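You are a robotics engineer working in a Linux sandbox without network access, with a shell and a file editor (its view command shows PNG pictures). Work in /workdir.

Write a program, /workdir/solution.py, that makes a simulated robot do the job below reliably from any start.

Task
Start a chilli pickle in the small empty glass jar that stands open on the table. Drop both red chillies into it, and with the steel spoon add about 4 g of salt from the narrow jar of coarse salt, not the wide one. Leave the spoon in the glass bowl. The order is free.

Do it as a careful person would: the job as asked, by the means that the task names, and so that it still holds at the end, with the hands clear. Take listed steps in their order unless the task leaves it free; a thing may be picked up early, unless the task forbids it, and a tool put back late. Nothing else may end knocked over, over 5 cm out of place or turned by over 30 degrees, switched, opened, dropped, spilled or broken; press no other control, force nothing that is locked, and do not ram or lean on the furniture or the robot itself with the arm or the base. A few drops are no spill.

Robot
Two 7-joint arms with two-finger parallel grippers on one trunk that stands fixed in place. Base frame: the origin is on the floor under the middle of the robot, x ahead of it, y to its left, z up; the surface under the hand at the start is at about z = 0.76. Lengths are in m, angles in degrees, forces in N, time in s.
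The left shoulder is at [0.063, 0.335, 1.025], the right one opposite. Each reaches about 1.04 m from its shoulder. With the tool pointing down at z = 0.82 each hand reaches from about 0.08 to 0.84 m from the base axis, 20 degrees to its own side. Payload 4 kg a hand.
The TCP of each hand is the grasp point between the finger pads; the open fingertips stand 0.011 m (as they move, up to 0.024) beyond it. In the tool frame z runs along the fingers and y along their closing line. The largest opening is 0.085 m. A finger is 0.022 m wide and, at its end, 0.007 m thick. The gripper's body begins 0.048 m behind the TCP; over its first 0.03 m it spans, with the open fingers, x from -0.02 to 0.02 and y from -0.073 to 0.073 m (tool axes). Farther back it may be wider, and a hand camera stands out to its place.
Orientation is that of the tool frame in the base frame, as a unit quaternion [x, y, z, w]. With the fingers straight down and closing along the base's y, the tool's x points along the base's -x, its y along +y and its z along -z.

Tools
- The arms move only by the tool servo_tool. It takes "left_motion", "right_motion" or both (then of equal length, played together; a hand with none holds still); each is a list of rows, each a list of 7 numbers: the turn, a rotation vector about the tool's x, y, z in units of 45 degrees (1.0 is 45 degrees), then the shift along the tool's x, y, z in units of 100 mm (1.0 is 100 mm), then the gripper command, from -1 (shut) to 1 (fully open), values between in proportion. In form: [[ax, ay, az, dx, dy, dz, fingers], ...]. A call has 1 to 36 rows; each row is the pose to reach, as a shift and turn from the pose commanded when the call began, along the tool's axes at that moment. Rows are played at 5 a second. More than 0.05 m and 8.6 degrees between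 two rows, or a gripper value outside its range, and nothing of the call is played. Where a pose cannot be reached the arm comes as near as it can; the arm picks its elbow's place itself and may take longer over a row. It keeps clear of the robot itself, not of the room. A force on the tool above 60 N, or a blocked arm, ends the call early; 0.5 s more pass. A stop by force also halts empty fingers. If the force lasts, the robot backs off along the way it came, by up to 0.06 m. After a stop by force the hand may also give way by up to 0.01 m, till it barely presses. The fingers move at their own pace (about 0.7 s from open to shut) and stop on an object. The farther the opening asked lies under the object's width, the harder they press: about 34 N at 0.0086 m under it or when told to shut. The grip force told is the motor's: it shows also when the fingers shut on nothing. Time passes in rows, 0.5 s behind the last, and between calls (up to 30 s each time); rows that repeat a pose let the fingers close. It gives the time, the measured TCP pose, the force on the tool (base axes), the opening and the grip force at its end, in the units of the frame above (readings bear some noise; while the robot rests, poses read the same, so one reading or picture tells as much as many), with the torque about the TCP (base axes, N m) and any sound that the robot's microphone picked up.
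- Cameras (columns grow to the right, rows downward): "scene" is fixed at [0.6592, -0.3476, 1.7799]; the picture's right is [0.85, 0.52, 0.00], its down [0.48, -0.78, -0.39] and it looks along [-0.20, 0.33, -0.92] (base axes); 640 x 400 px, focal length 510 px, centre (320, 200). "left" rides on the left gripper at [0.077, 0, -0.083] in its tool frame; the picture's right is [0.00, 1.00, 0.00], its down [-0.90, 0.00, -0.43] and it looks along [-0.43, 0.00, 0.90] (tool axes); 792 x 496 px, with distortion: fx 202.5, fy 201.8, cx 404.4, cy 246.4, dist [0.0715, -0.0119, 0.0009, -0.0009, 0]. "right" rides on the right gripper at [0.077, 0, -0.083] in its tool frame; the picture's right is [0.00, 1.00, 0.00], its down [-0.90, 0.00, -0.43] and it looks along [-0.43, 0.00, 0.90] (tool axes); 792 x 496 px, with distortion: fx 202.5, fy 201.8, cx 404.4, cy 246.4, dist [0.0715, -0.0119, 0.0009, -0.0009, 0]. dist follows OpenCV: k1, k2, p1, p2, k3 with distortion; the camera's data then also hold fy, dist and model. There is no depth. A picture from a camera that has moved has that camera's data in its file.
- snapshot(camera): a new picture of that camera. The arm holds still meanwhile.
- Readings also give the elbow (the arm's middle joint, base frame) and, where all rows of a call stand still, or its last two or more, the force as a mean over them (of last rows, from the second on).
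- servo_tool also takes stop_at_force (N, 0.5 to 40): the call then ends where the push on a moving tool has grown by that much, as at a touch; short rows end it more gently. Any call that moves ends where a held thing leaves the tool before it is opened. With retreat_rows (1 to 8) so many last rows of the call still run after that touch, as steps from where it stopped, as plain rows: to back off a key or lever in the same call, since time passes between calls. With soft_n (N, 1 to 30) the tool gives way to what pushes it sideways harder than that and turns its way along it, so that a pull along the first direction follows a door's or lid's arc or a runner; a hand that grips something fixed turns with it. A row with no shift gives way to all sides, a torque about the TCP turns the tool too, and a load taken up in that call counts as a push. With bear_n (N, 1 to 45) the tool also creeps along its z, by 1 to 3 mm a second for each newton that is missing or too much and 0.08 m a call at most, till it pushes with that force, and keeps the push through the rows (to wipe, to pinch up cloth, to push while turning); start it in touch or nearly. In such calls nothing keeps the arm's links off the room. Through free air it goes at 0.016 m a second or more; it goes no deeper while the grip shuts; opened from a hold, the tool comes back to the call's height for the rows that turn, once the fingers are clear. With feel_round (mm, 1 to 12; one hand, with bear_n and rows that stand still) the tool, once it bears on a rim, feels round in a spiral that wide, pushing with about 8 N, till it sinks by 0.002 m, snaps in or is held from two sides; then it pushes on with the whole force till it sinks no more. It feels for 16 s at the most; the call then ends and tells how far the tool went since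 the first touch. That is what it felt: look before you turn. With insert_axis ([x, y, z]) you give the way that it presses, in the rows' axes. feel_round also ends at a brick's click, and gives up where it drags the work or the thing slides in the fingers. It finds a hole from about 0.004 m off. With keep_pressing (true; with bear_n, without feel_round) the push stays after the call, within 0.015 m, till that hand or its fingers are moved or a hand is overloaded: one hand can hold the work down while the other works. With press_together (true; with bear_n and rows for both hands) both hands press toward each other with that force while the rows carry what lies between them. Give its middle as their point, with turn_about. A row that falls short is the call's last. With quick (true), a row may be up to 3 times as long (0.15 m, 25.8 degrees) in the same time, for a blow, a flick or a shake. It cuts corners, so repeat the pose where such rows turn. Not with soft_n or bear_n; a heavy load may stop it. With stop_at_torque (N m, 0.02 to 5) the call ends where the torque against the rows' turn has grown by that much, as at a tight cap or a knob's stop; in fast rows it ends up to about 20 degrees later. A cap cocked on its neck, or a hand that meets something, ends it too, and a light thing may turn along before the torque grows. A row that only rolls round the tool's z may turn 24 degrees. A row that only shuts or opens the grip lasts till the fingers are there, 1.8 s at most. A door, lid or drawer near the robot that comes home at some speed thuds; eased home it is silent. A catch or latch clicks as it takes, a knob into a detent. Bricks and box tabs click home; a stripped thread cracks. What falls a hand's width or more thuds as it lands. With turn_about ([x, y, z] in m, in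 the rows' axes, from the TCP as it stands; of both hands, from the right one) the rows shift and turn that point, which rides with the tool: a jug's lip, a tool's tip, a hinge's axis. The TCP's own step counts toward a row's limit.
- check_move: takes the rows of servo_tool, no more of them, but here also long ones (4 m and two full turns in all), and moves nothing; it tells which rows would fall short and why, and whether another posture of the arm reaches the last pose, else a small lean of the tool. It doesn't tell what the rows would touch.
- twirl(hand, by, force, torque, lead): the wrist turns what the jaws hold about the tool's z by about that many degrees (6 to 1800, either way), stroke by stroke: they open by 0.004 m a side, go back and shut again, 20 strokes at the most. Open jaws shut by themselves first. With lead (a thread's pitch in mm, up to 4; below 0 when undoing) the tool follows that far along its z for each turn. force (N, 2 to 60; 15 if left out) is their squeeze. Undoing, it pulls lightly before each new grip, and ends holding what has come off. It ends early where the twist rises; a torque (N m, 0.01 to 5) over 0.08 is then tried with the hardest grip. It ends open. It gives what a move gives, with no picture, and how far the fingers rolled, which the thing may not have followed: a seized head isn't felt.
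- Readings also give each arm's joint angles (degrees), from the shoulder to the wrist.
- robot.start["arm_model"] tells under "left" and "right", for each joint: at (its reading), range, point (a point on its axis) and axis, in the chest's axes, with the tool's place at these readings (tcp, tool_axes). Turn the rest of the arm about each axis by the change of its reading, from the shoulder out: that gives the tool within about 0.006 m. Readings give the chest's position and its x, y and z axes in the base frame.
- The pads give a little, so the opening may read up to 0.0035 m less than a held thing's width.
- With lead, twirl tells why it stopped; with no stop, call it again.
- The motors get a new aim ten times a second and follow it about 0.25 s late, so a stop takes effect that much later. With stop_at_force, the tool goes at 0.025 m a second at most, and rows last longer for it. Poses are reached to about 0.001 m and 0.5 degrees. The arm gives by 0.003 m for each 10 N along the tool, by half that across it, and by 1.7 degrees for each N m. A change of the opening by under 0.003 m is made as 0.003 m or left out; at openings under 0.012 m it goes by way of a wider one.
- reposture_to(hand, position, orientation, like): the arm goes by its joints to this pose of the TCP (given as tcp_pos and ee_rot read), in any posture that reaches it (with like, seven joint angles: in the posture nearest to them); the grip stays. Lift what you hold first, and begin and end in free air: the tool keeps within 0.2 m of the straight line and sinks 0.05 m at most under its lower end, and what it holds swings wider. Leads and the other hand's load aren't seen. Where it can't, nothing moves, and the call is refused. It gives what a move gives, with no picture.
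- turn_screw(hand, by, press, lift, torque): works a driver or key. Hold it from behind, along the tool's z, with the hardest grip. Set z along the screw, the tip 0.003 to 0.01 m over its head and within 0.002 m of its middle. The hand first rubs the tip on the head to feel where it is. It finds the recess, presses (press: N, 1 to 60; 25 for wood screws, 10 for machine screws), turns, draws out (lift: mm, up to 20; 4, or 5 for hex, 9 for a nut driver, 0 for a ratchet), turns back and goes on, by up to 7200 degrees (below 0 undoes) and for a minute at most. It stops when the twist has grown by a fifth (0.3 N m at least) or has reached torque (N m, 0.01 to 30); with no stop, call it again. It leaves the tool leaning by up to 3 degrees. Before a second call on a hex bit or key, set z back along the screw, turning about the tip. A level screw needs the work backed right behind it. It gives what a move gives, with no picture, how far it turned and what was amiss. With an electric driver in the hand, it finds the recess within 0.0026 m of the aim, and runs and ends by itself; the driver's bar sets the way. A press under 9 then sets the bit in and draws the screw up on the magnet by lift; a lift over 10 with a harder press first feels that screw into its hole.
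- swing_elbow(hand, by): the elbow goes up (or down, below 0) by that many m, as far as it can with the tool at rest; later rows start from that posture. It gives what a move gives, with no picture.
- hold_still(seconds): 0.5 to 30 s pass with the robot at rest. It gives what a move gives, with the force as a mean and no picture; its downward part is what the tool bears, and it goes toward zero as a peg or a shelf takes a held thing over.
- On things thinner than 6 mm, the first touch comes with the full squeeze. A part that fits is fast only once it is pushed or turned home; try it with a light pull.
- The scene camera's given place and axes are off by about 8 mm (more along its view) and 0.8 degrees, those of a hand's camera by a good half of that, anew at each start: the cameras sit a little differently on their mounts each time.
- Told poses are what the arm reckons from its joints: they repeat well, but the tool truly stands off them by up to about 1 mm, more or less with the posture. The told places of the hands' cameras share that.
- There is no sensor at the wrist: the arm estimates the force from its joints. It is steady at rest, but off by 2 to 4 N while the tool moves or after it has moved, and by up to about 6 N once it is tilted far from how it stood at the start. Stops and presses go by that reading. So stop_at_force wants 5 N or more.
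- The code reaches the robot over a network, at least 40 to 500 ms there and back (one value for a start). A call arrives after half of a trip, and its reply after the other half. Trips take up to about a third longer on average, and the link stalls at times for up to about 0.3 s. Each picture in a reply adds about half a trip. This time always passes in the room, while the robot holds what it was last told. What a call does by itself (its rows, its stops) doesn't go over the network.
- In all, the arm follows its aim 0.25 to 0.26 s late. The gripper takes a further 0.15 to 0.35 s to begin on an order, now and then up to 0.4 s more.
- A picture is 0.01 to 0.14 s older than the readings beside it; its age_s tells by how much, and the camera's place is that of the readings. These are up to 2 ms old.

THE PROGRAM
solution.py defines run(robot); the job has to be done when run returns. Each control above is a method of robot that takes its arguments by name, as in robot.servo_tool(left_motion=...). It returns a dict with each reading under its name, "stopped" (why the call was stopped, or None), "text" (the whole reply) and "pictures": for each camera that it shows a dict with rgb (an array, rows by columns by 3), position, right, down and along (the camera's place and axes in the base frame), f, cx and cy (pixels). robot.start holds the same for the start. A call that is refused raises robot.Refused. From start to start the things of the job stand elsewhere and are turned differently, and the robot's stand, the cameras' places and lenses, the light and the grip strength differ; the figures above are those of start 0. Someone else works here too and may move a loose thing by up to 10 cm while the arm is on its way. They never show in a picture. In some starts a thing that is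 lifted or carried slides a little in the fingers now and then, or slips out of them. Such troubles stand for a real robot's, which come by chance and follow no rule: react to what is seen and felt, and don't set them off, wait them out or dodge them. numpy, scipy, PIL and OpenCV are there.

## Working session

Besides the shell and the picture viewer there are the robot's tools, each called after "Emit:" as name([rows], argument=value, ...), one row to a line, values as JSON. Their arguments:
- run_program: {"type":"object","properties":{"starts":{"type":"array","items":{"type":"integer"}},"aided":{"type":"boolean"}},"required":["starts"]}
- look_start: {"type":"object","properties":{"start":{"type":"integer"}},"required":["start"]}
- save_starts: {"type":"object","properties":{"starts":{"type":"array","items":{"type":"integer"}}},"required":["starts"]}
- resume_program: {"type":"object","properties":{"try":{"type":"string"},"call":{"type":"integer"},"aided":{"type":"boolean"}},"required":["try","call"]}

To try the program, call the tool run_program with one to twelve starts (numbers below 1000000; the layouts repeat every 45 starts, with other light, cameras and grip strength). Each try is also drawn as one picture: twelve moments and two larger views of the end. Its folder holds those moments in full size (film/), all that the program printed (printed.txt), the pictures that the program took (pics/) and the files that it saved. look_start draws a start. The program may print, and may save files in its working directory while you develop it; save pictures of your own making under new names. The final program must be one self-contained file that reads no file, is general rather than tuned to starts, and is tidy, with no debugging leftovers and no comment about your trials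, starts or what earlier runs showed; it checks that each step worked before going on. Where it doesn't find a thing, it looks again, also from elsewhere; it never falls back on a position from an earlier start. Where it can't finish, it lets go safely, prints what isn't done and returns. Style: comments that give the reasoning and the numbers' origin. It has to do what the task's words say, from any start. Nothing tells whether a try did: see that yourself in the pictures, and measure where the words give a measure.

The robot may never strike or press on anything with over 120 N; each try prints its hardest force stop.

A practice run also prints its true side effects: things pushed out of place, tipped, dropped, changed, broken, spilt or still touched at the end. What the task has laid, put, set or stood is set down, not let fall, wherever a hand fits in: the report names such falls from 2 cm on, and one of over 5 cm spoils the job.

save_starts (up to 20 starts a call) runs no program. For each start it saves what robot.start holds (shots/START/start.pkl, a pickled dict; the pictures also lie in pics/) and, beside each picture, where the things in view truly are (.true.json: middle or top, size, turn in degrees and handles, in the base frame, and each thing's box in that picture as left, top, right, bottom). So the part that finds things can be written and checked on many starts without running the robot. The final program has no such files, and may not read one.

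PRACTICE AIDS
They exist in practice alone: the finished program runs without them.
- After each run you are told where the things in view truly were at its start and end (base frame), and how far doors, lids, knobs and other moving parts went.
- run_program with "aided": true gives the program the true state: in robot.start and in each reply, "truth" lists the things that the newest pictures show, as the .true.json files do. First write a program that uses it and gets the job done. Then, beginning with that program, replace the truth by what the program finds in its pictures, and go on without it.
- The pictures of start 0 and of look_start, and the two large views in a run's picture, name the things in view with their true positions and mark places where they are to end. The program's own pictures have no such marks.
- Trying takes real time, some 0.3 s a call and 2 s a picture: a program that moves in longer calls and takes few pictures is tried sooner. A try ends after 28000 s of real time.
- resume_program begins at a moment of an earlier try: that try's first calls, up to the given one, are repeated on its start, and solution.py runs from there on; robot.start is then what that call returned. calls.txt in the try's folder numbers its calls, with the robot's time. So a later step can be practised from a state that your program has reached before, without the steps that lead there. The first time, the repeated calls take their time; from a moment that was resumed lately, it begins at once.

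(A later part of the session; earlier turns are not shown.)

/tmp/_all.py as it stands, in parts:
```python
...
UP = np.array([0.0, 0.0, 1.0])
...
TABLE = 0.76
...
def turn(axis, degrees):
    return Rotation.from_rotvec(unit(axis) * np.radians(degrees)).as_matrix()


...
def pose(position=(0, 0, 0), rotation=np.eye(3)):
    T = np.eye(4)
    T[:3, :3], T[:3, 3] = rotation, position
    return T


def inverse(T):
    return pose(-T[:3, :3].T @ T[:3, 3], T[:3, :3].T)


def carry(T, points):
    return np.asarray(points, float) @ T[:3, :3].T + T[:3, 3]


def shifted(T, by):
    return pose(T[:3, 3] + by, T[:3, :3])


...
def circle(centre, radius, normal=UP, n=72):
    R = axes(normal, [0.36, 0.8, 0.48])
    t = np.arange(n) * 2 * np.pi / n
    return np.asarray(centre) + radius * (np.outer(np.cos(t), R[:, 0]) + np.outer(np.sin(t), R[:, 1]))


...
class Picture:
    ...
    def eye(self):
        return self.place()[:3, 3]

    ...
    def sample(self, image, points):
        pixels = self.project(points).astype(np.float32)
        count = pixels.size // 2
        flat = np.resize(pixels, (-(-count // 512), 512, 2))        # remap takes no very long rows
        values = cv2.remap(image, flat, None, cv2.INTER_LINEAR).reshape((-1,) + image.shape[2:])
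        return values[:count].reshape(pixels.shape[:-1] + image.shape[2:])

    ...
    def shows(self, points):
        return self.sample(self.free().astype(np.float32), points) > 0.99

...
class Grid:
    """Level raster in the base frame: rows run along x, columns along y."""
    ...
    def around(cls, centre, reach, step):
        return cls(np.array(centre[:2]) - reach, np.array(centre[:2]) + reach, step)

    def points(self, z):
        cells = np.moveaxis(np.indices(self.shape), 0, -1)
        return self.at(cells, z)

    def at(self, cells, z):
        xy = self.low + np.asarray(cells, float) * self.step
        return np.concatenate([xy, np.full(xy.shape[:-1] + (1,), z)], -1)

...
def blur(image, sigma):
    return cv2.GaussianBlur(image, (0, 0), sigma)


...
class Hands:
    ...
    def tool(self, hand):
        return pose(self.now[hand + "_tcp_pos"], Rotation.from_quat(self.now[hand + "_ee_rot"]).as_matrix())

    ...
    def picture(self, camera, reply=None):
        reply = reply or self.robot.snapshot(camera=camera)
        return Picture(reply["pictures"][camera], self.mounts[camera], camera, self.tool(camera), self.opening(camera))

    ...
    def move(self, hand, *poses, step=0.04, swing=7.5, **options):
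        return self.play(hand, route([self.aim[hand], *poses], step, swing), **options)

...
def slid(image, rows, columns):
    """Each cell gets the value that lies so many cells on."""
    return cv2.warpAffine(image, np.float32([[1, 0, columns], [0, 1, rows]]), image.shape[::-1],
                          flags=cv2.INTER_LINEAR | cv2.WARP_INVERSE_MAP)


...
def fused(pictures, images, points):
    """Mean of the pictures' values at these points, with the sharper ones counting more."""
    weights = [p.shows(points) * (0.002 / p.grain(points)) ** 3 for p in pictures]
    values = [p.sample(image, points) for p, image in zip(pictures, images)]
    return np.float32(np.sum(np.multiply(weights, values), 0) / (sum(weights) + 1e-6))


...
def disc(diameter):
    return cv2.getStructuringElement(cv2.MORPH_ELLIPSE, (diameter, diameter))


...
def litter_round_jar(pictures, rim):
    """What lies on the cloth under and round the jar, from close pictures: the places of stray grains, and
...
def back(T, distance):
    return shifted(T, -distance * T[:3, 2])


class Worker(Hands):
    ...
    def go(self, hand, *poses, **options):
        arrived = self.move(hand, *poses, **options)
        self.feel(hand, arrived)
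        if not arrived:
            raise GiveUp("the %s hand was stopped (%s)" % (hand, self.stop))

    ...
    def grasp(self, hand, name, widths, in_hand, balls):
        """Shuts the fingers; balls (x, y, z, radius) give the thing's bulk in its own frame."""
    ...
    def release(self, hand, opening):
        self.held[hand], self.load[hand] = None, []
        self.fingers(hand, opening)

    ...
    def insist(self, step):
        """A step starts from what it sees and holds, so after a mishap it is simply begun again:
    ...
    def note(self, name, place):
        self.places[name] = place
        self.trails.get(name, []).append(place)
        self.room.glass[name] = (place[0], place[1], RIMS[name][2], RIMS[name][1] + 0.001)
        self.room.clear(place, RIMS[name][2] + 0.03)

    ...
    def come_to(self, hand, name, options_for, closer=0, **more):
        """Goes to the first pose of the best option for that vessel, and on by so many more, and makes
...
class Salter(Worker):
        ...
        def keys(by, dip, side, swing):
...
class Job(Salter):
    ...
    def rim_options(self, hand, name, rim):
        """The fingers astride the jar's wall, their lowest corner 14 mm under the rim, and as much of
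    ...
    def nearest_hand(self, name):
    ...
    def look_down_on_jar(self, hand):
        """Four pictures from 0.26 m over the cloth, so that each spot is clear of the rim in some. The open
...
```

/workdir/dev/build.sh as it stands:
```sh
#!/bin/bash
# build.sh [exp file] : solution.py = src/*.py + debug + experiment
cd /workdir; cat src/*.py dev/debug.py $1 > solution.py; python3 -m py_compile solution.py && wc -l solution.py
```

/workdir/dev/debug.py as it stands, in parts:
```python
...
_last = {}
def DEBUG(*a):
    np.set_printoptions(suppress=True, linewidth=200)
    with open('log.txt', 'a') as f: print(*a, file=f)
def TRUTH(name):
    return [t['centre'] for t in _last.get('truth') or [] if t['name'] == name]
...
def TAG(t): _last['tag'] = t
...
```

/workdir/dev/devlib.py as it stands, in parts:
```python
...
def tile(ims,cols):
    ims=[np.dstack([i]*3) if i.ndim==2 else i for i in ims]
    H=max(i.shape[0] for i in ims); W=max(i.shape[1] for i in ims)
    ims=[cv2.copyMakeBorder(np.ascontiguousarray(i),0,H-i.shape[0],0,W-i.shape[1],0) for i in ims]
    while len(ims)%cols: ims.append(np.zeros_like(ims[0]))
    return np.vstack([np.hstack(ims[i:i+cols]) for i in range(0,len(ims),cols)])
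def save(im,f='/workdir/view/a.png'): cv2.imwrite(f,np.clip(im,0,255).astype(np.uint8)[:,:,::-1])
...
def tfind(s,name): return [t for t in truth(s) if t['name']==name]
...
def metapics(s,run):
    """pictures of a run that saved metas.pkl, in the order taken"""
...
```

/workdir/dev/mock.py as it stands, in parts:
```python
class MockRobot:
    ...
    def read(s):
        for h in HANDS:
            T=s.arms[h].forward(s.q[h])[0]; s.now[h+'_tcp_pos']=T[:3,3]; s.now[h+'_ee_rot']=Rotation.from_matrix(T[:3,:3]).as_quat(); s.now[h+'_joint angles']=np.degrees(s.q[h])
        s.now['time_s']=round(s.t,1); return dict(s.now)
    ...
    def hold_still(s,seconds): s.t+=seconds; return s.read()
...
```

View /workdir/view/a.png

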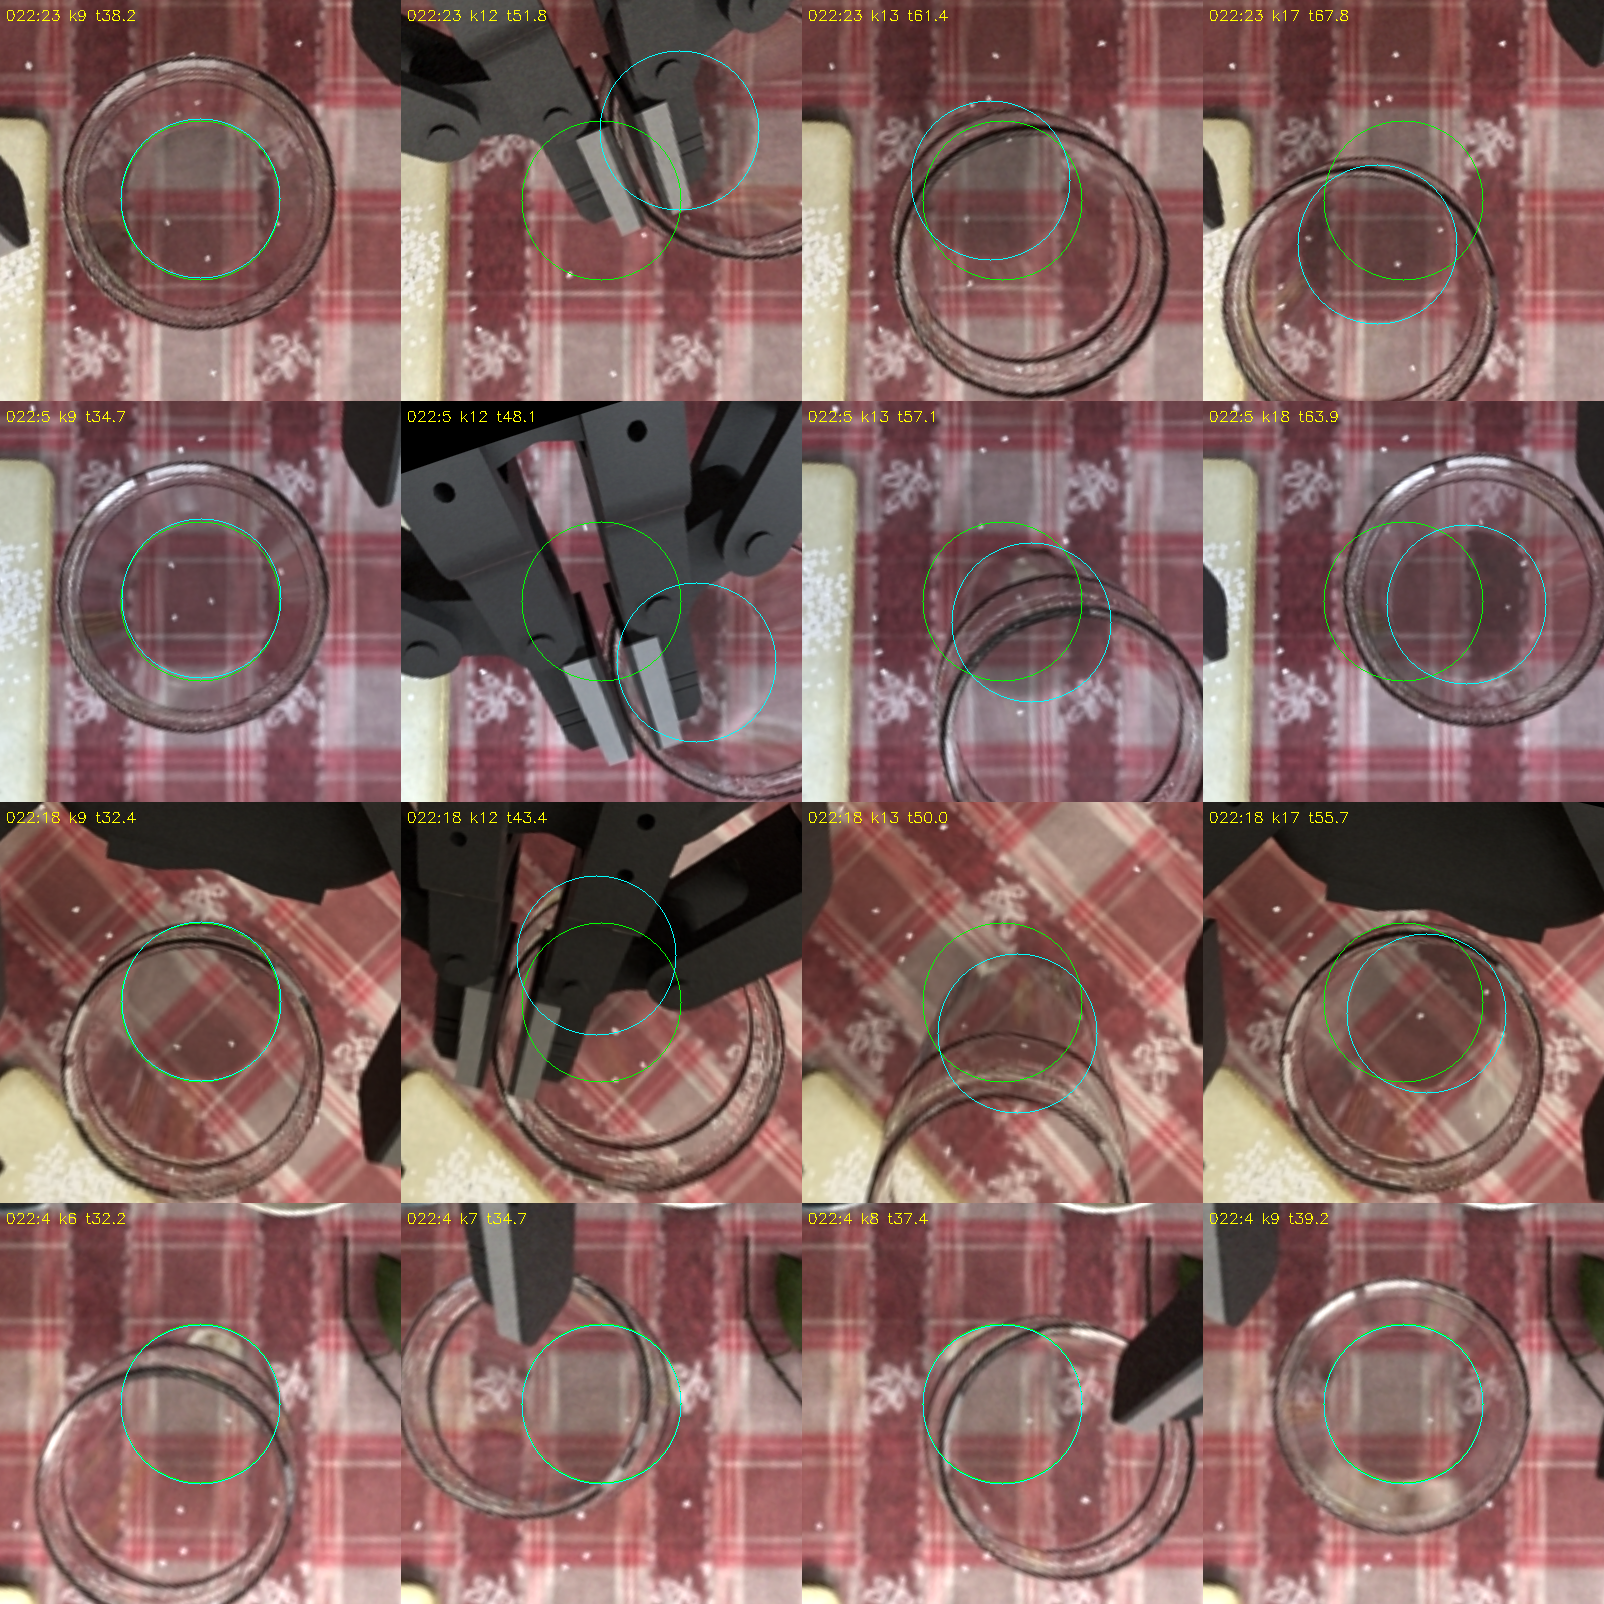

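```bash
cd /workdir && cat > /tmp/det3.py <<'EOF'
exec(open('/workdir/dev/devlib.py').read())
known=np.array([(666,163),(723,247),(619,258),(603,310),(624,297),(828,410),(710,428),(595,425),(633,460),(597,474),(495,472),(499,508),(503,533),(640,578),(430,195),(410,270),(458,266)],float)
known=np.column_stack([(known[:,1]-400)/2000+0.3-.148,(known[:,0]-600)/2000-0.2+.007,0*known[:,0]])
ims=[]
for a in sys.argv[1:]:
    r,s=a.split(':'); s=int(s); P=metapics(s,r)[6:10]; rim=P[-1].m['places']['empty jar']
    b=tfind(s%45,'glass bowl')[0]; G=known@turn(UP,b['yaw']+90).T+[*b['centre'][:2],rim[2]]
    grid=Grid.around(rim,0.1,0.0005); points=grid.points(TABLE+.001); L=[]
    for p in P:
        seen = cv2.erode(np.uint8(p.shows(points)), disc(17)) > 0
        for radius, z in ((0.034, rim[2]), (0.038, rim[2] - 0.02)):
            through = p.eye + (points - p.eye) * (p.eye[2] - z) / (p.eye[2] - TABLE)
            seen &= np.abs(np.linalg.norm((through - rim)[..., :2], axis=-1) - radius) > 0.005
        colour = blur(p.sample(p.rgb.astype(np.float32), points), 0.6)
        F=[]
        for off,ch in((20,slice(1,3)),(60,slice(1,3)),(20,slice(2,3))):
            pale = np.log(colour[..., ch].mean(2) + off)
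            F.append(pale - np.max([slid(pale, x, y) for x, y, _ in circle((0, 0, 0), 7, n=24)], 0))
        pale = np.log(colour[..., 1:].mean(2) + 20)
        F.append(pale-np.percentile(pale[seen],85))
        L.append(np.ma.array([cv2.dilate(f,disc(5)) for f in F],mask=[~seen]*len(F)))
    S=np.ma.stack(L); M=np.float32(np.ma.median(S,0).filled(0)); A=np.float32(np.ma.mean(S,0).filled(0))
    d=blur(A[0],1)
    print('==',a)
    rows=[]
    for cell in np.argwhere((d==ndimage.maximum_filter(d,13))&(d>0.12)):
        x=grid.at(cell,rim[2]); i,j=cell; true=np.linalg.norm(G-x,axis=1).min()<0.006
        rows.append((true,float(d[i,j]),((x-rim)[:2]*1000).round(),M[:,i,j].round(2),S[:,0,i,j].round(2)))
    for t in (True,False):
        for r_ in sorted([r_ for r_ in rows if r_[0]==t],key=lambda r_:r_[1]*(1 if t else -1))[:7]: print('  ',t,round(r_[1],2),*r_[2:])
    im=np.dstack([fused(P,[p.rgb[...,k].astype(np.float32) for p in P],points) for k in range(3)]); ims.append(np.clip(im*220/np.percentile(im,98),0,255).astype(np.uint8))
    ims.append(np.uint8(np.clip(A[0]*600,0,255)))
save(tile(ims,4))
EOF
python3 /tmp/det3.py 022:23 022:5 022:4 022:18
```

```text
== 022:23
   True 0.14 [ 36. -14.] [ 0.16  0.12  0.17 -0.29] [0.009999999776482582 0.1599999964237213 -- 0.2800000011920929]
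   True 0.16 [ 62. -68.] [0.16 0.13 0.16 0.09] [0.1599999964237213 -- 0.18000000715255737 0.1599999964237213]
   True 0.2 [  4. 100.] [ 0.13  0.1   0.13 -0.22] [0.09000000357627869 0.12999999523162842 -- 0.4000000059604645]
   True 0.21 [ 64. -61.] [0.22 0.19 0.23 0.31] [0.2199999988079071 -- 0.25 0.1899999976158142]
   True 0.26 [-45. -12.] [ 0.29  0.23  0.3  -0.13] [0.3700000047683716 -- -- 0.2199999988079071]
   True 0.31 [85.  6.] [0.35 0.3  0.36 0.33] [0.23000000417232513 0.38999998569488525 0.33000001311302185 0.3799999952316284]
   True 0.34 [ 52. -64.] [0.39 0.32 0.39 0.3 ] [0.4000000059604645 0.28999999165534973 0.3700000047683716 0.4099999964237213]
   False 0.31 [-75. -34.] [ 0.31  0.23  0.31 -0.35] [0.3400000035762787 0.3100000023841858 0.3199999928474426 0.28999999165534973]
   False 0.25 [-99.  63.] [ 0.27  0.21  0.26 -0.08] [0.2800000011920929 0.23000000417232513 -- 0.27000001072883606]
   False 0.23 [-52.  32.] [ 0.24  0.18  0.24 -0.16] [0.23000000417232513 0.23999999463558197 -- --]
   False 0.23 [  8. -68.] [ 0.24  0.18  0.23 -0.15] [0.23000000417232513 -- 0.25 --]
   False 0.21 [-99. -18.] [ 0.22  0.16  0.21 -0.35] [0.2199999988079071 0.2199999988079071 0.2199999988079071 0.20000000298023224]
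   False 0.21 [-45.  59.] [0.21 0.18 0.22 0.19] [0.2199999988079071 0.20999999344348907 -- --]
   False 0.19 [ 80. -68.] [0.19 0.16 0.19 0.19] [0.1899999976158142 -- 0.20000000298023224 0.1899999976158142]
== 022:5
   True 0.19 [ 36. -58.] [0.2  0.17 0.19 0.22] [-- 0.2199999988079071 0.1899999976158142 --]
   True 0.38 [ 26. -60.] [0.4  0.32 0.39 0.18] [-- 0.3799999952316284 0.4099999964237213 --]
   True 0.39 [55.  8.] [0.39 0.33 0.39 0.34] [0.38999998569488525 -- -- --]
   True 0.46 [-17. -14.] [0.46 0.36 0.46 0.09] [-- 0.46000000834465027 -- 0.4699999988079071]
   True 0.47 [  9. -63.] [0.54 0.42 0.53 0.06] [0.5400000214576721 0.41999998688697815 0.5699999928474426 --]
   True 0.57 [-14.  43.] [0.83 0.63 0.81 0.11] [-- 0.8700000047683716 0.8299999833106995 0.23999999463558197]
   True 0.57 [-74. -10.] [0.6  0.48 0.59 0.23] [0.5299999713897705 0.6200000047683716 0.6000000238418579 --]
   False 0.23 [-19.  60.] [0.28 0.22 0.29 0.  ] [0.2800000011920929 0.2800000011920929 0.20000000298023224 --]
   False 0.23 [-79.  33.] [ 0.23  0.18  0.23 -0.1 ] [0.23000000417232513 0.23000000417232513 -- 0.23999999463558197]
   False 0.22 [-19. -66.] [ 0.23  0.17  0.21 -0.22] [0.2199999988079071 -- 0.23000000417232513 --]
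   False 0.21 [ -1. -34.] [ 0.21  0.16  0.21 -0.26] [-- 0.2199999988079071 -- 0.20999999344348907]
   False 0.2 [-73.  61.] [0.21 0.17 0.21 0.16] [0.20000000298023224 0.2199999988079071 -- --]
   False 0.2 [-72. -32.] [0.2  0.16 0.2  0.05] [0.20999999344348907 0.23000000417232513 0.1899999976158142 0.1899999976158142]
   False 0.19 [  8. -34.] [ 0.2   0.14  0.19 -0.28] [-- 0.1899999976158142 -- 0.20000000298023224]
== 022:4
   True 0.22 [ 81. -19.] [0.25 0.21 0.26 0.36] [0.25999999046325684 0.23999999463558197 0.23000000417232513 0.25999999046325684]
   True 0.22 [ 8. 13.] [0.23 0.18 0.24 0.22] [0.20999999344348907 -- 0.23000000417232513 0.23000000417232513]
   True 0.41 [75. -8.] [0.47 0.38 0.48 0.29] [0.4300000071525574 0.47999998927116394 -- 0.4699999988079071]
   True 0.44 [ 60. -92.] [0.43 0.35 0.44 0.27] [0.4399999976158142 0.5299999713897705 0.4099999964237213 0.41999998688697815]
   True 0.61 [ 52. -11.] [0.64 0.51 0.64 0.31] [0.6399999856948853 -- -- --]
   True 0.63 [48. 42.] [0.66 0.51 0.66 0.28] [-- 0.6499999761581421 0.6700000166893005 --]
   False 0.19 [-79. -21.] [ 0.2   0.15  0.19 -0.05] [0.18000000715255737 -- 0.20999999344348907 0.20000000298023224]
   False 0.18 [-78.  75.] [ 0.18  0.13  0.17 -0.12] [0.17000000178813934 0.1599999964237213 0.18000000715255737 0.20999999344348907]
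   False 0.17 [ 52. -40.] [0.2  0.16 0.2  0.07] [0.1599999964237213 -- 0.23999999463558197 --]
   False 0.17 [76. 24.] [0.17 0.14 0.17 0.16] [-- 0.18000000715255737 -- 0.17000000178813934]
   False 0.17 [83. 52.] [0.17 0.14 0.17 0.39] [0.17000000178813934 0.18000000715255737 -- 0.1599999964237213]
   False 0.16 [-66. -36.] [ 0.17  0.13  0.17 -0.15] [0.18000000715255737 -- 0.1599999964237213 0.17000000178813934]
   False 0.16 [-41. -82.] [ 0.17  0.13  0.16 -0.04] [0.1599999964237213 -- 0.17000000178813934 --]
== 022:18
   True 0.12 [ 91. -12.] [0.14 0.11 0.14 0.05] [0.14000000059604645 -- -- --]
   True 0.14 [38.  8.] [ 0.16  0.12  0.18 -0.49] [0.20999999344348907 -- 0.1599999964237213 0.11999999731779099]
   True 0.19 [60. 57.] [0.21 0.18 0.22 0.26] [0.1899999976158142 0.23000000417232513 -- --]
   True 0.22 [ 83. -16.] [0.22 0.18 0.23 0.13] [0.2199999988079071 -- -- --]
   True 0.42 [ 73. -29.] [0.43 0.35 0.45 0.1 ] [0.3700000047683716 0.5 -- --]
   True 0.44 [ 23. -12.] [ 0.49  0.38  0.5  -0.11] [-- 0.38999998569488525 0.5 0.49000000953674316]
   True 0.45 [-21. -49.] [0.51 0.4  0.53 0.02] [0.4399999976158142 -- 0.5699999928474426 --]
   False 0.31 [-25. -84.] [ 0.31  0.23  0.31 -0.5 ] [-- -- 0.28999999165534973 0.33000001311302185]
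   False 0.24 [-56. -23.] [ 0.25  0.19  0.25 -0.05] [0.25 -- -- --]
   False 0.22 [-27.  46.] [ 0.25  0.2   0.26 -0.08] [0.23999999463558197 0.25 -- 0.25999999046325684]
   False 0.22 [-33.  40.] [0.23 0.19 0.25 0.02] [0.23000000417232513 0.23000000417232513 -- --]
   False 0.21 [-72.   2.] [0.21 0.17 0.22 0.21] [0.20999999344348907 -- -- --]
   False 0.2 [ 44. -14.] [ 0.2   0.16  0.21 -0.22] [0.20000000298023224 0.25 0.1899999976158142 0.20999999344348907]
   False 0.19 [-38.  34.] [ 0.22  0.17  0.22 -0.05] [0.12999999523162842 0.25 0.2199999988079071 --]
```

View /workdir/view/a.png

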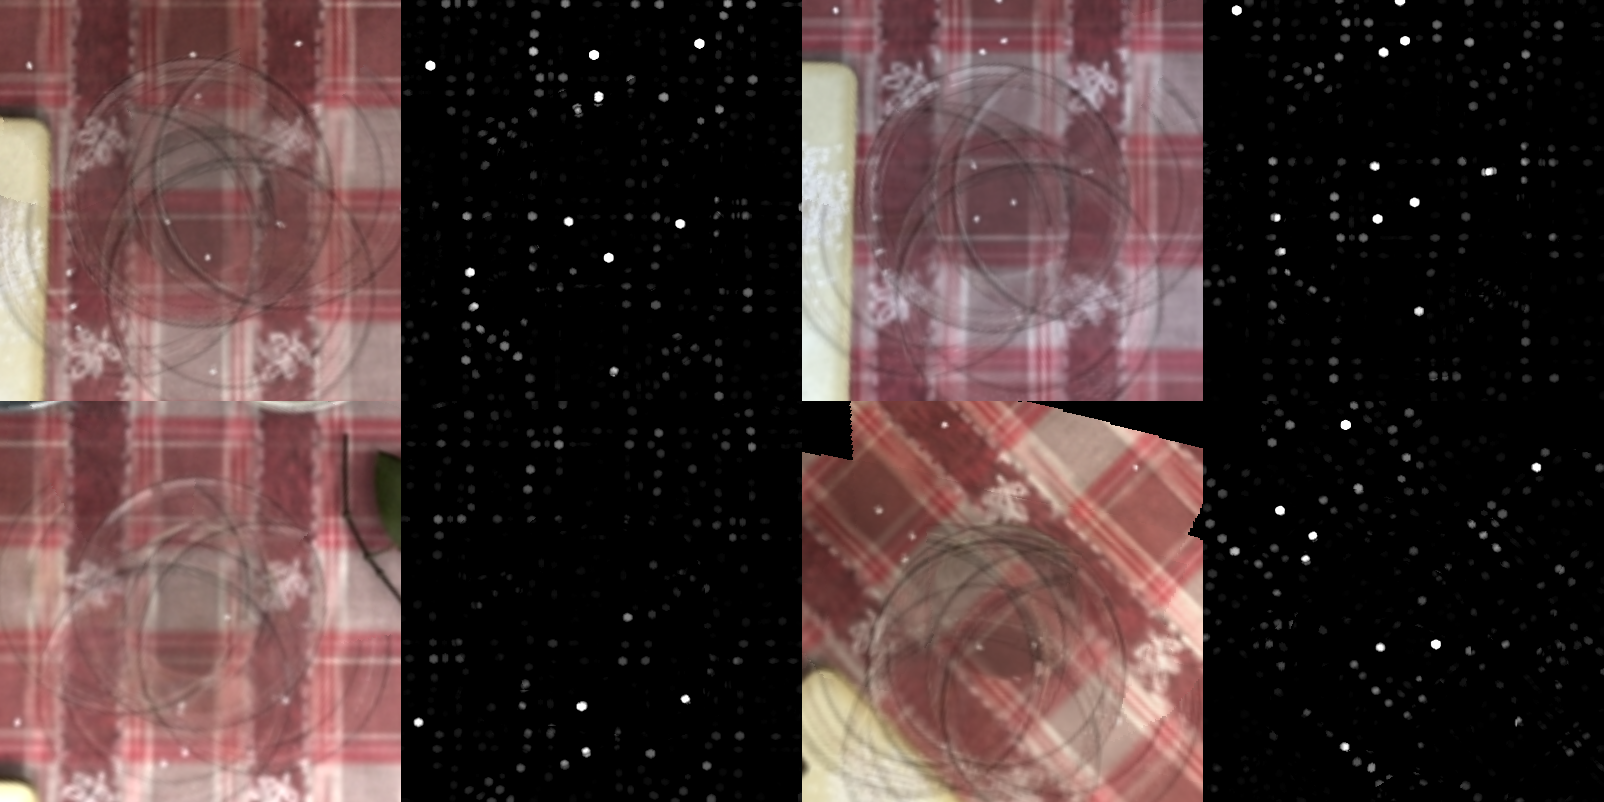

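```bash
cd /workdir && cat > exp/foot2.py <<'EOF'
def run(robot):
    job = self = Job(robot); name = "empty jar"
    job.insist(job.look_around)
    hand = self.nearest_hand(name)
    def survey(tag):
        pictures = self.look_down_on_jar(hand); rim = self.places[name]
        grains, things = litter_round_jar(pictures, rim)
        near = grains[np.linalg.norm(grains - rim, axis=1) < 0.07]
        DEBUG(tag, ((near - rim)[:, :2] * 1000).round().tolist(), TRUTH(name), self.now['time_s'])
        return rim, grains, things
    def watch(n):
        for k in range(n):
            job.now = job.robot.hold_still(seconds=2); job.picture(hand); DEBUG('   later', [(t['centre'], t['yaw'], t['tilt']) for t in _last['truth'] if t['name'] == name])
    def pinch_rim(ends):
        def options(rim):
            return [(p, keys + [shifted(keys[-1], (e - rim) * [1, 1, 0]) for e in ends]) for p, keys in self.rim_options(hand, name, rim)]
        index, _ = self.come_to(hand, name, options, opening=0.056, skip=(name,))
        rim = self.places[name]; _, over, grip, *on = options(rim)[index][1]
        self.go(hand, over, step=0.025); self.move(hand, grip, step=0.005, stop_at_force=8)
        self.grasp(hand, name, (0.0012, 0.012), inverse(grip) @ pose(rim), [])
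        return grip, on[0]
    def tell(t):
        TAG(t); job.picture(hand); DEBUG('  ', t, [(t['centre'], t['yaw'], t['tilt']) for t in _last['truth'] if t['name'] == name], self.tool(hand)[:3, 3].round(4), self.now[hand + '_contact_force'])
    def leave():
        self.release(hand, 0.056); self.note(name, carry(self.tool(hand), self.in_hand[hand][:3, 3]))
        self.go(hand, shifted(back(self.aim[hand], 0.03), 0.09 * UP), step=0.025)
    rim, grains, things = survey('first')
    home = rim
    spots = Grid.around(rim, 0.13, 0.002).points(rim[2]).reshape(-1, 3)
    walls = [circle((x, y, rim[2]), radius + 0.015) for n, (x, y, radius, _) in self.room.glass.items() if n != name]
    things = cKDTree(np.vstack([things, *walls, rim + UP]))
    room = np.min([things.query(rim + share * (spots - rim))[0] for share in (0.6, 0.8, 1)], 0)
    clean = cKDTree(grains).query(spots)[0]
    cost = np.linalg.norm(spots - rim, axis=1) + 5 * np.maximum(0, 0.05 - clean) + 5 * np.maximum(0, 0.055 - room) + 5 * np.maximum(0, 0.07 - np.linalg.norm(spots - rim, axis=1))
    spot = spots[np.argmin(cost)]; DEBUG('   spot', (spot - rim).round(3), clean[np.argmin(cost)].round(3), room[np.argmin(cost)].round(3))
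    grip, down = pinch_rim([spot]); tell('gripped')
    self.go(hand, shifted(grip, 0.018 * UP), step=0.012); tell('lifted')
    self.go(hand, shifted(down, 0.018 * UP), step=0.012); tell('aside')
    self.move(hand, shifted(down, 0.004 * UP), step=0.007); self.move(hand, down, step=0.002, stop_at_force=8); tell('set')
    leave(); survey('at spot'); watch(1)
    grip, on = pinch_rim([home]); tell('gripped')
    self.move(hand, shifted(grip, -0.002 * UP)); tell('pressed')
    self.move(hand, shifted(on, -0.002 * UP), step=0.005); tell('slid')
    self.move(hand, on)
    leave(); survey('back'); watch(2)
EOF
dev/build.sh exp/foot2.py
```

```text
2169 solution.py
```

Emit:
run_program(starts=[23,5,20,47], aided=true)

```text
start 23: the program ran to its end; ended at 125 s after 75 calls; force stops 0; side effects: none; picture: runs/023_start23/film.png
truly, at the start (base frame, m): chilli middle [0.425, -0.104, 0.763], turned -167.0 degrees; empty jar middle [0.792, -0.021, 0.819], turned 154.0 degrees; chilli middle [0.289, -0.267, 0.764], turned 60.0 degrees; spoon middle [0.683, 0.16, 0.8], turned 13.0 degrees; salt jar middle [0.965, 0.308, 0.821], turned -42.0 degrees; glass bowl middle [0.638, 0.158, 0.787], turned -90.0 degrees; candle middle [0.49, 0.165, 0.782], turned -90.0 degrees; ginger slice middle [0.504, 0.047, 0.773], turned -170.0 degrees; chilli middle [0.509, -0.203, 0.764], turned -90.0 degrees; turmeric slice middle [0.497, -0.114, 0.767], turned 50.0 degrees; ginger slice middle [0.502, 0.048, 0.768], turned -90.0 degrees; turmeric slice middle [0.519, -0.097, 0.773], turned -170.0 degrees; turmeric slice middle [0.526, -0.122, 0.769], turned -20.0 degrees; blue saucer middle [0.515, -0.105, 0.769], turned -90.0 degrees; chilli middle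 [0.509, -0.273, 0.763], turned -95.0 degrees; turmeric slice middle [0.517, -0.1, 0.768], turned -90.0 degrees
truly, at the end (base frame, m): chilli middle [0.425, -0.104, 0.763], turned -167.0 degrees; empty jar middle [0.749, -0.006, 0.819], turned 153.0 degrees; spoon middle [0.683, 0.16, 0.8], turned 13.0 degrees; salt jar middle [0.965, 0.308, 0.821], turned -42.0 degrees; glass bowl middle [0.638, 0.158, 0.787], turned -90.0 degrees; turmeric end middle [0.928, -0.055, 0.765], turned -90.0 degrees; leafy twig middle [0.634, 0.082, 0.766], turned -90.0 degrees; red pepper spike middle [0.745, -0.2, 0.77], turned -90.0 degrees; chopping board middle [0.887, -0.173, 0.764], turned -92.0 degrees; chopstick middle [0.893, -0.186, 0.77], turned -128.0 degrees; chopstick middle [0.85, -0.215, 0.77], turned -131.0 degrees; peppercorn middle [0.977, -0.095, 0.763], turned -90.0 degrees; ginger slice middle [0.527, 0.009, 0.767], turned 50.0 degrees; ginger slice middle [0.533, 0.04, 0.768], turned 120.0 degrees; white saucer middle [0.515, 0.03, 0.769], turned -90.0 degrees; turmeric slice middle [0.519, -0.097, 0.773], turned -170.0 degrees

start 5: the program ran to its end; ended at 111 s after 80 calls; force stops 0; side effects: none; picture: runs/023_start5/film.png
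truly, at the start (base frame, m): chilli middle [0.331, -0.124, 0.763], turned -177.0 degrees; empty jar middle [0.87, -0.073, 0.819], turned 153.0 degrees; chilli middle [0.391, -0.39, 0.764], turned -154.0 degrees; spoon middle [0.733, 0.11, 0.8], turned 13.0 degrees; salt jar middle [0.818, 0.228, 0.821], turned 152.0 degrees; glass bowl middle [0.688, 0.108, 0.787], turned -90.0 degrees; candle middle [0.54, 0.115, 0.782], turned -90.0 degrees; ginger slice middle [0.554, -0.002, 0.773], turned -170.0 degrees; ginger slice middle [0.552, -0.002, 0.768], turned -90.0 degrees; lemon wedge middle [0.571, 0.332, 0.77], turned -85.0 degrees; ginger slice middle [0.549, -0.031, 0.768], turned -20.0 degrees; white saucer middle [0.565, -0.02, 0.769], turned -90.0 degrees; ginger slice middle [0.583, -0.01, 0.768], turned 120.0 degrees; lemon wedge middle [0.602, 0.331, 0.771], turned -88.0 degrees; ginger slice middle [0.577, -0.041, 0.767], turned 50.0 degrees; lemon wedge middle [0.572, 0.377, 0.77], turned -98.0 degrees
truly, at the end (base frame, m): chilli middle [0.331, -0.124, 0.763], turned -177.0 degrees; empty jar middle [0.859, -0.057, 0.819], turned 137.0 degrees; spoon middle [0.733, 0.11, 0.8], turned 13.0 degrees; salt jar middle [0.818, 0.228, 0.821], turned 152.0 degrees; glass bowl middle [0.688, 0.108, 0.787], turned -90.0 degrees; leafy twig middle [0.684, 0.032, 0.766], turned -90.0 degrees; turmeric end middle [0.978, -0.105, 0.765], turned -90.0 degrees; red pepper spike middle [0.795, -0.249, 0.77], turned -90.0 degrees; ginger slice middle [0.583, -0.01, 0.768], turned 120.0 degrees; steel bowl middle [0.88, 0.395, 0.815], turned -90.0 degrees; ginger slice middle [0.577, -0.041, 0.767], turned 50.0 degrees; chopping board middle [0.937, -0.222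, 0.764], turned -92.0 degrees; peppercorn middle [1.027, -0.145, 0.763], turned -90.0 degrees; white saucer middle [0.565, -0.02, 0.769], turned -90.0 degrees; clay cup middle [0.775, 0.405, 0.78], turned -90.0 degrees; ginger slice middle [0.554, -0.002, 0.773], turned -170.0 degrees

start 20: the program ran to its end; ended at 98 s after 75 calls; force stops 0; side effects: none; picture: runs/023_start20/film.png
truly, at the start (base frame, m): chilli middle [0.441, 0.059, 0.763], turned 166.0 degrees; empty jar middle [0.832, 0.019, 0.819], turned 5.0 degrees; chilli middle [0.319, 0.082, 0.764], turned 139.0 degrees; spoon middle [0.733, 0.21, 0.8], turned 13.0 degrees; salt jar middle [0.97, 0.126, 0.821], turned 171.0 degrees; glass bowl middle [0.688, 0.208, 0.787], turned -90.0 degrees; chilli middle [0.559, -0.153, 0.764], turned -90.0 degrees; turmeric slice middle [0.547, -0.064, 0.767], turned 50.0 degrees; chilli middle [0.559, -0.223, 0.763], turned -95.0 degrees; turmeric slice middle [0.569, -0.047, 0.773], turned -170.0 degrees; turmeric slice middle [0.576, -0.072, 0.769], turned -20.0 degrees; blue saucer middle [0.565, -0.055, 0.769], turned -90.0 degrees; turmeric slice middle [0.567, -0.05, 0.768], turned -90.0 degrees; turmeric slice middle [0.552, -0.03, 0.768], turned 120.0 degrees; chilli middle [0.558, -0.285, 0.763], turned -89.0 degrees; candle middle [0.54, 0.215, 0.782], turned -90.0 degrees
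truly, at the end (base frame, m): chilli middle [0.441, 0.059, 0.763], turned 166.0 degrees; empty jar middle [0.849, 0.025, 0.819], turned 26.0 degrees; spoon middle [0.733, 0.21, 0.8], turned 13.0 degrees; salt jar middle [0.97, 0.126, 0.821], turned 171.0 degrees; glass bowl middle [0.688, 0.208, 0.787], turned -90.0 degrees; turmeric end middle [0.978, -0.005, 0.765], turned -90.0 degrees; leafy twig middle [0.684, 0.132, 0.766], turned -90.0 degrees; red pepper spike middle [0.795, -0.15, 0.77], turned -90.0 degrees; chopping board middle [0.937, -0.123, 0.764], turned -92.0 degrees; chopstick middle [0.943, -0.136, 0.77], turned -128.0 degrees; chopstick middle [0.9, -0.165, 0.77], turned -131.0 degrees; ginger slice middle [0.583, 0.09, 0.768], turned 120.0 degrees; chilli middle [0.559, -0.153, 0.764], turned -90.0 degrees; ginger slice middle [0.577, 0.059, 0.767], turned 50.0 degrees; chilli middle [0.559, -0.223, 0.763], turned -95.0 degrees; turmeric slice middle [0.576, -0.072, 0.769], turned -20.0 degrees

start 47: the program ran to its end; ended at 114 s after 69 calls; force stops 0; side effects: none; picture: runs/023_start47/film.png
truly, at the start (base frame, m): chilli middle [0.373, -0.046, 0.763], turned -18.0 degrees; empty jar middle [0.686, -0.063, 0.819], turned 106.0 degrees; chilli middle [0.266, -0.33, 0.764], turned -121.0 degrees; spoon middle [0.683, 0.11, 0.8], turned 13.0 degrees; salt jar middle [0.926, 0.122, 0.821], turned 40.0 degrees; glass bowl middle [0.638, 0.108, 0.787], turned -90.0 degrees; candle middle [0.49, 0.115, 0.782], turned -90.0 degrees; ginger slice middle [0.504, -0.003, 0.773], turned -170.0 degrees; ginger slice middle [0.502, -0.002, 0.768], turned -90.0 degrees; ginger slice middle [0.533, -0.01, 0.768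], turned 120.0 degrees; white saucer middle [0.515, -0.02, 0.769], turned -90.0 degrees; ginger slice middle [0.499, -0.031, 0.768], turned -20.0 degrees; lemon wedge middle [0.521, 0.331, 0.77], turned -85.0 degrees; lemon wedge middle [0.552, 0.331, 0.771], turned -88.0 degrees; ginger slice middle [0.527, -0.041, 0.767], turned 50.0 degrees; leafy twig middle [0.634, 0.032, 0.766], turned -90.0 degrees
truly, at the end (base frame, m): chilli middle [0.373, -0.046, 0.763], turned -18.0 degrees; empty jar middle [0.698, -0.118, 0.82], turned 109.0 degrees; chilli middle [0.266, -0.33, 0.764], turned -121.0 degrees; spoon middle [0.683, 0.11, 0.8], turned 13.0 degrees; salt jar middle [0.926, 0.122, 0.821], turned 40.0 degrees; glass bowl middle [0.638, 0.108, 0.787], turned -90.0 degrees; leafy twig middle [0.634, 0.032, 0.766], turned -90.0 degrees; ginger slice middle [0.527, -0.041, 0.767], turned 50.0 degrees; ginger slice middle [0.533, -0.01, 0.768], turned 120.0 degrees; turmeric slice middle [0.519, -0.147, 0.773], turned -170.0 degrees; white saucer middle [0.515, -0.02, 0.769], turned -90.0 degrees; turmeric slice middle [0.517, -0.15, 0.768], turned -90.0 degrees; turmeric slice middle [0.526, -0.172, 0.769], turned -20.0 degrees; blue saucer middle [0.515, -0.155, 0.769], turned -90.0 degrees; turmeric slice middle [0.502, -0.13, 0.768], turned 120.0 degrees; red pepper spike middle [0.744, -0.25, 0.77], turned -90.0 degrees
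```

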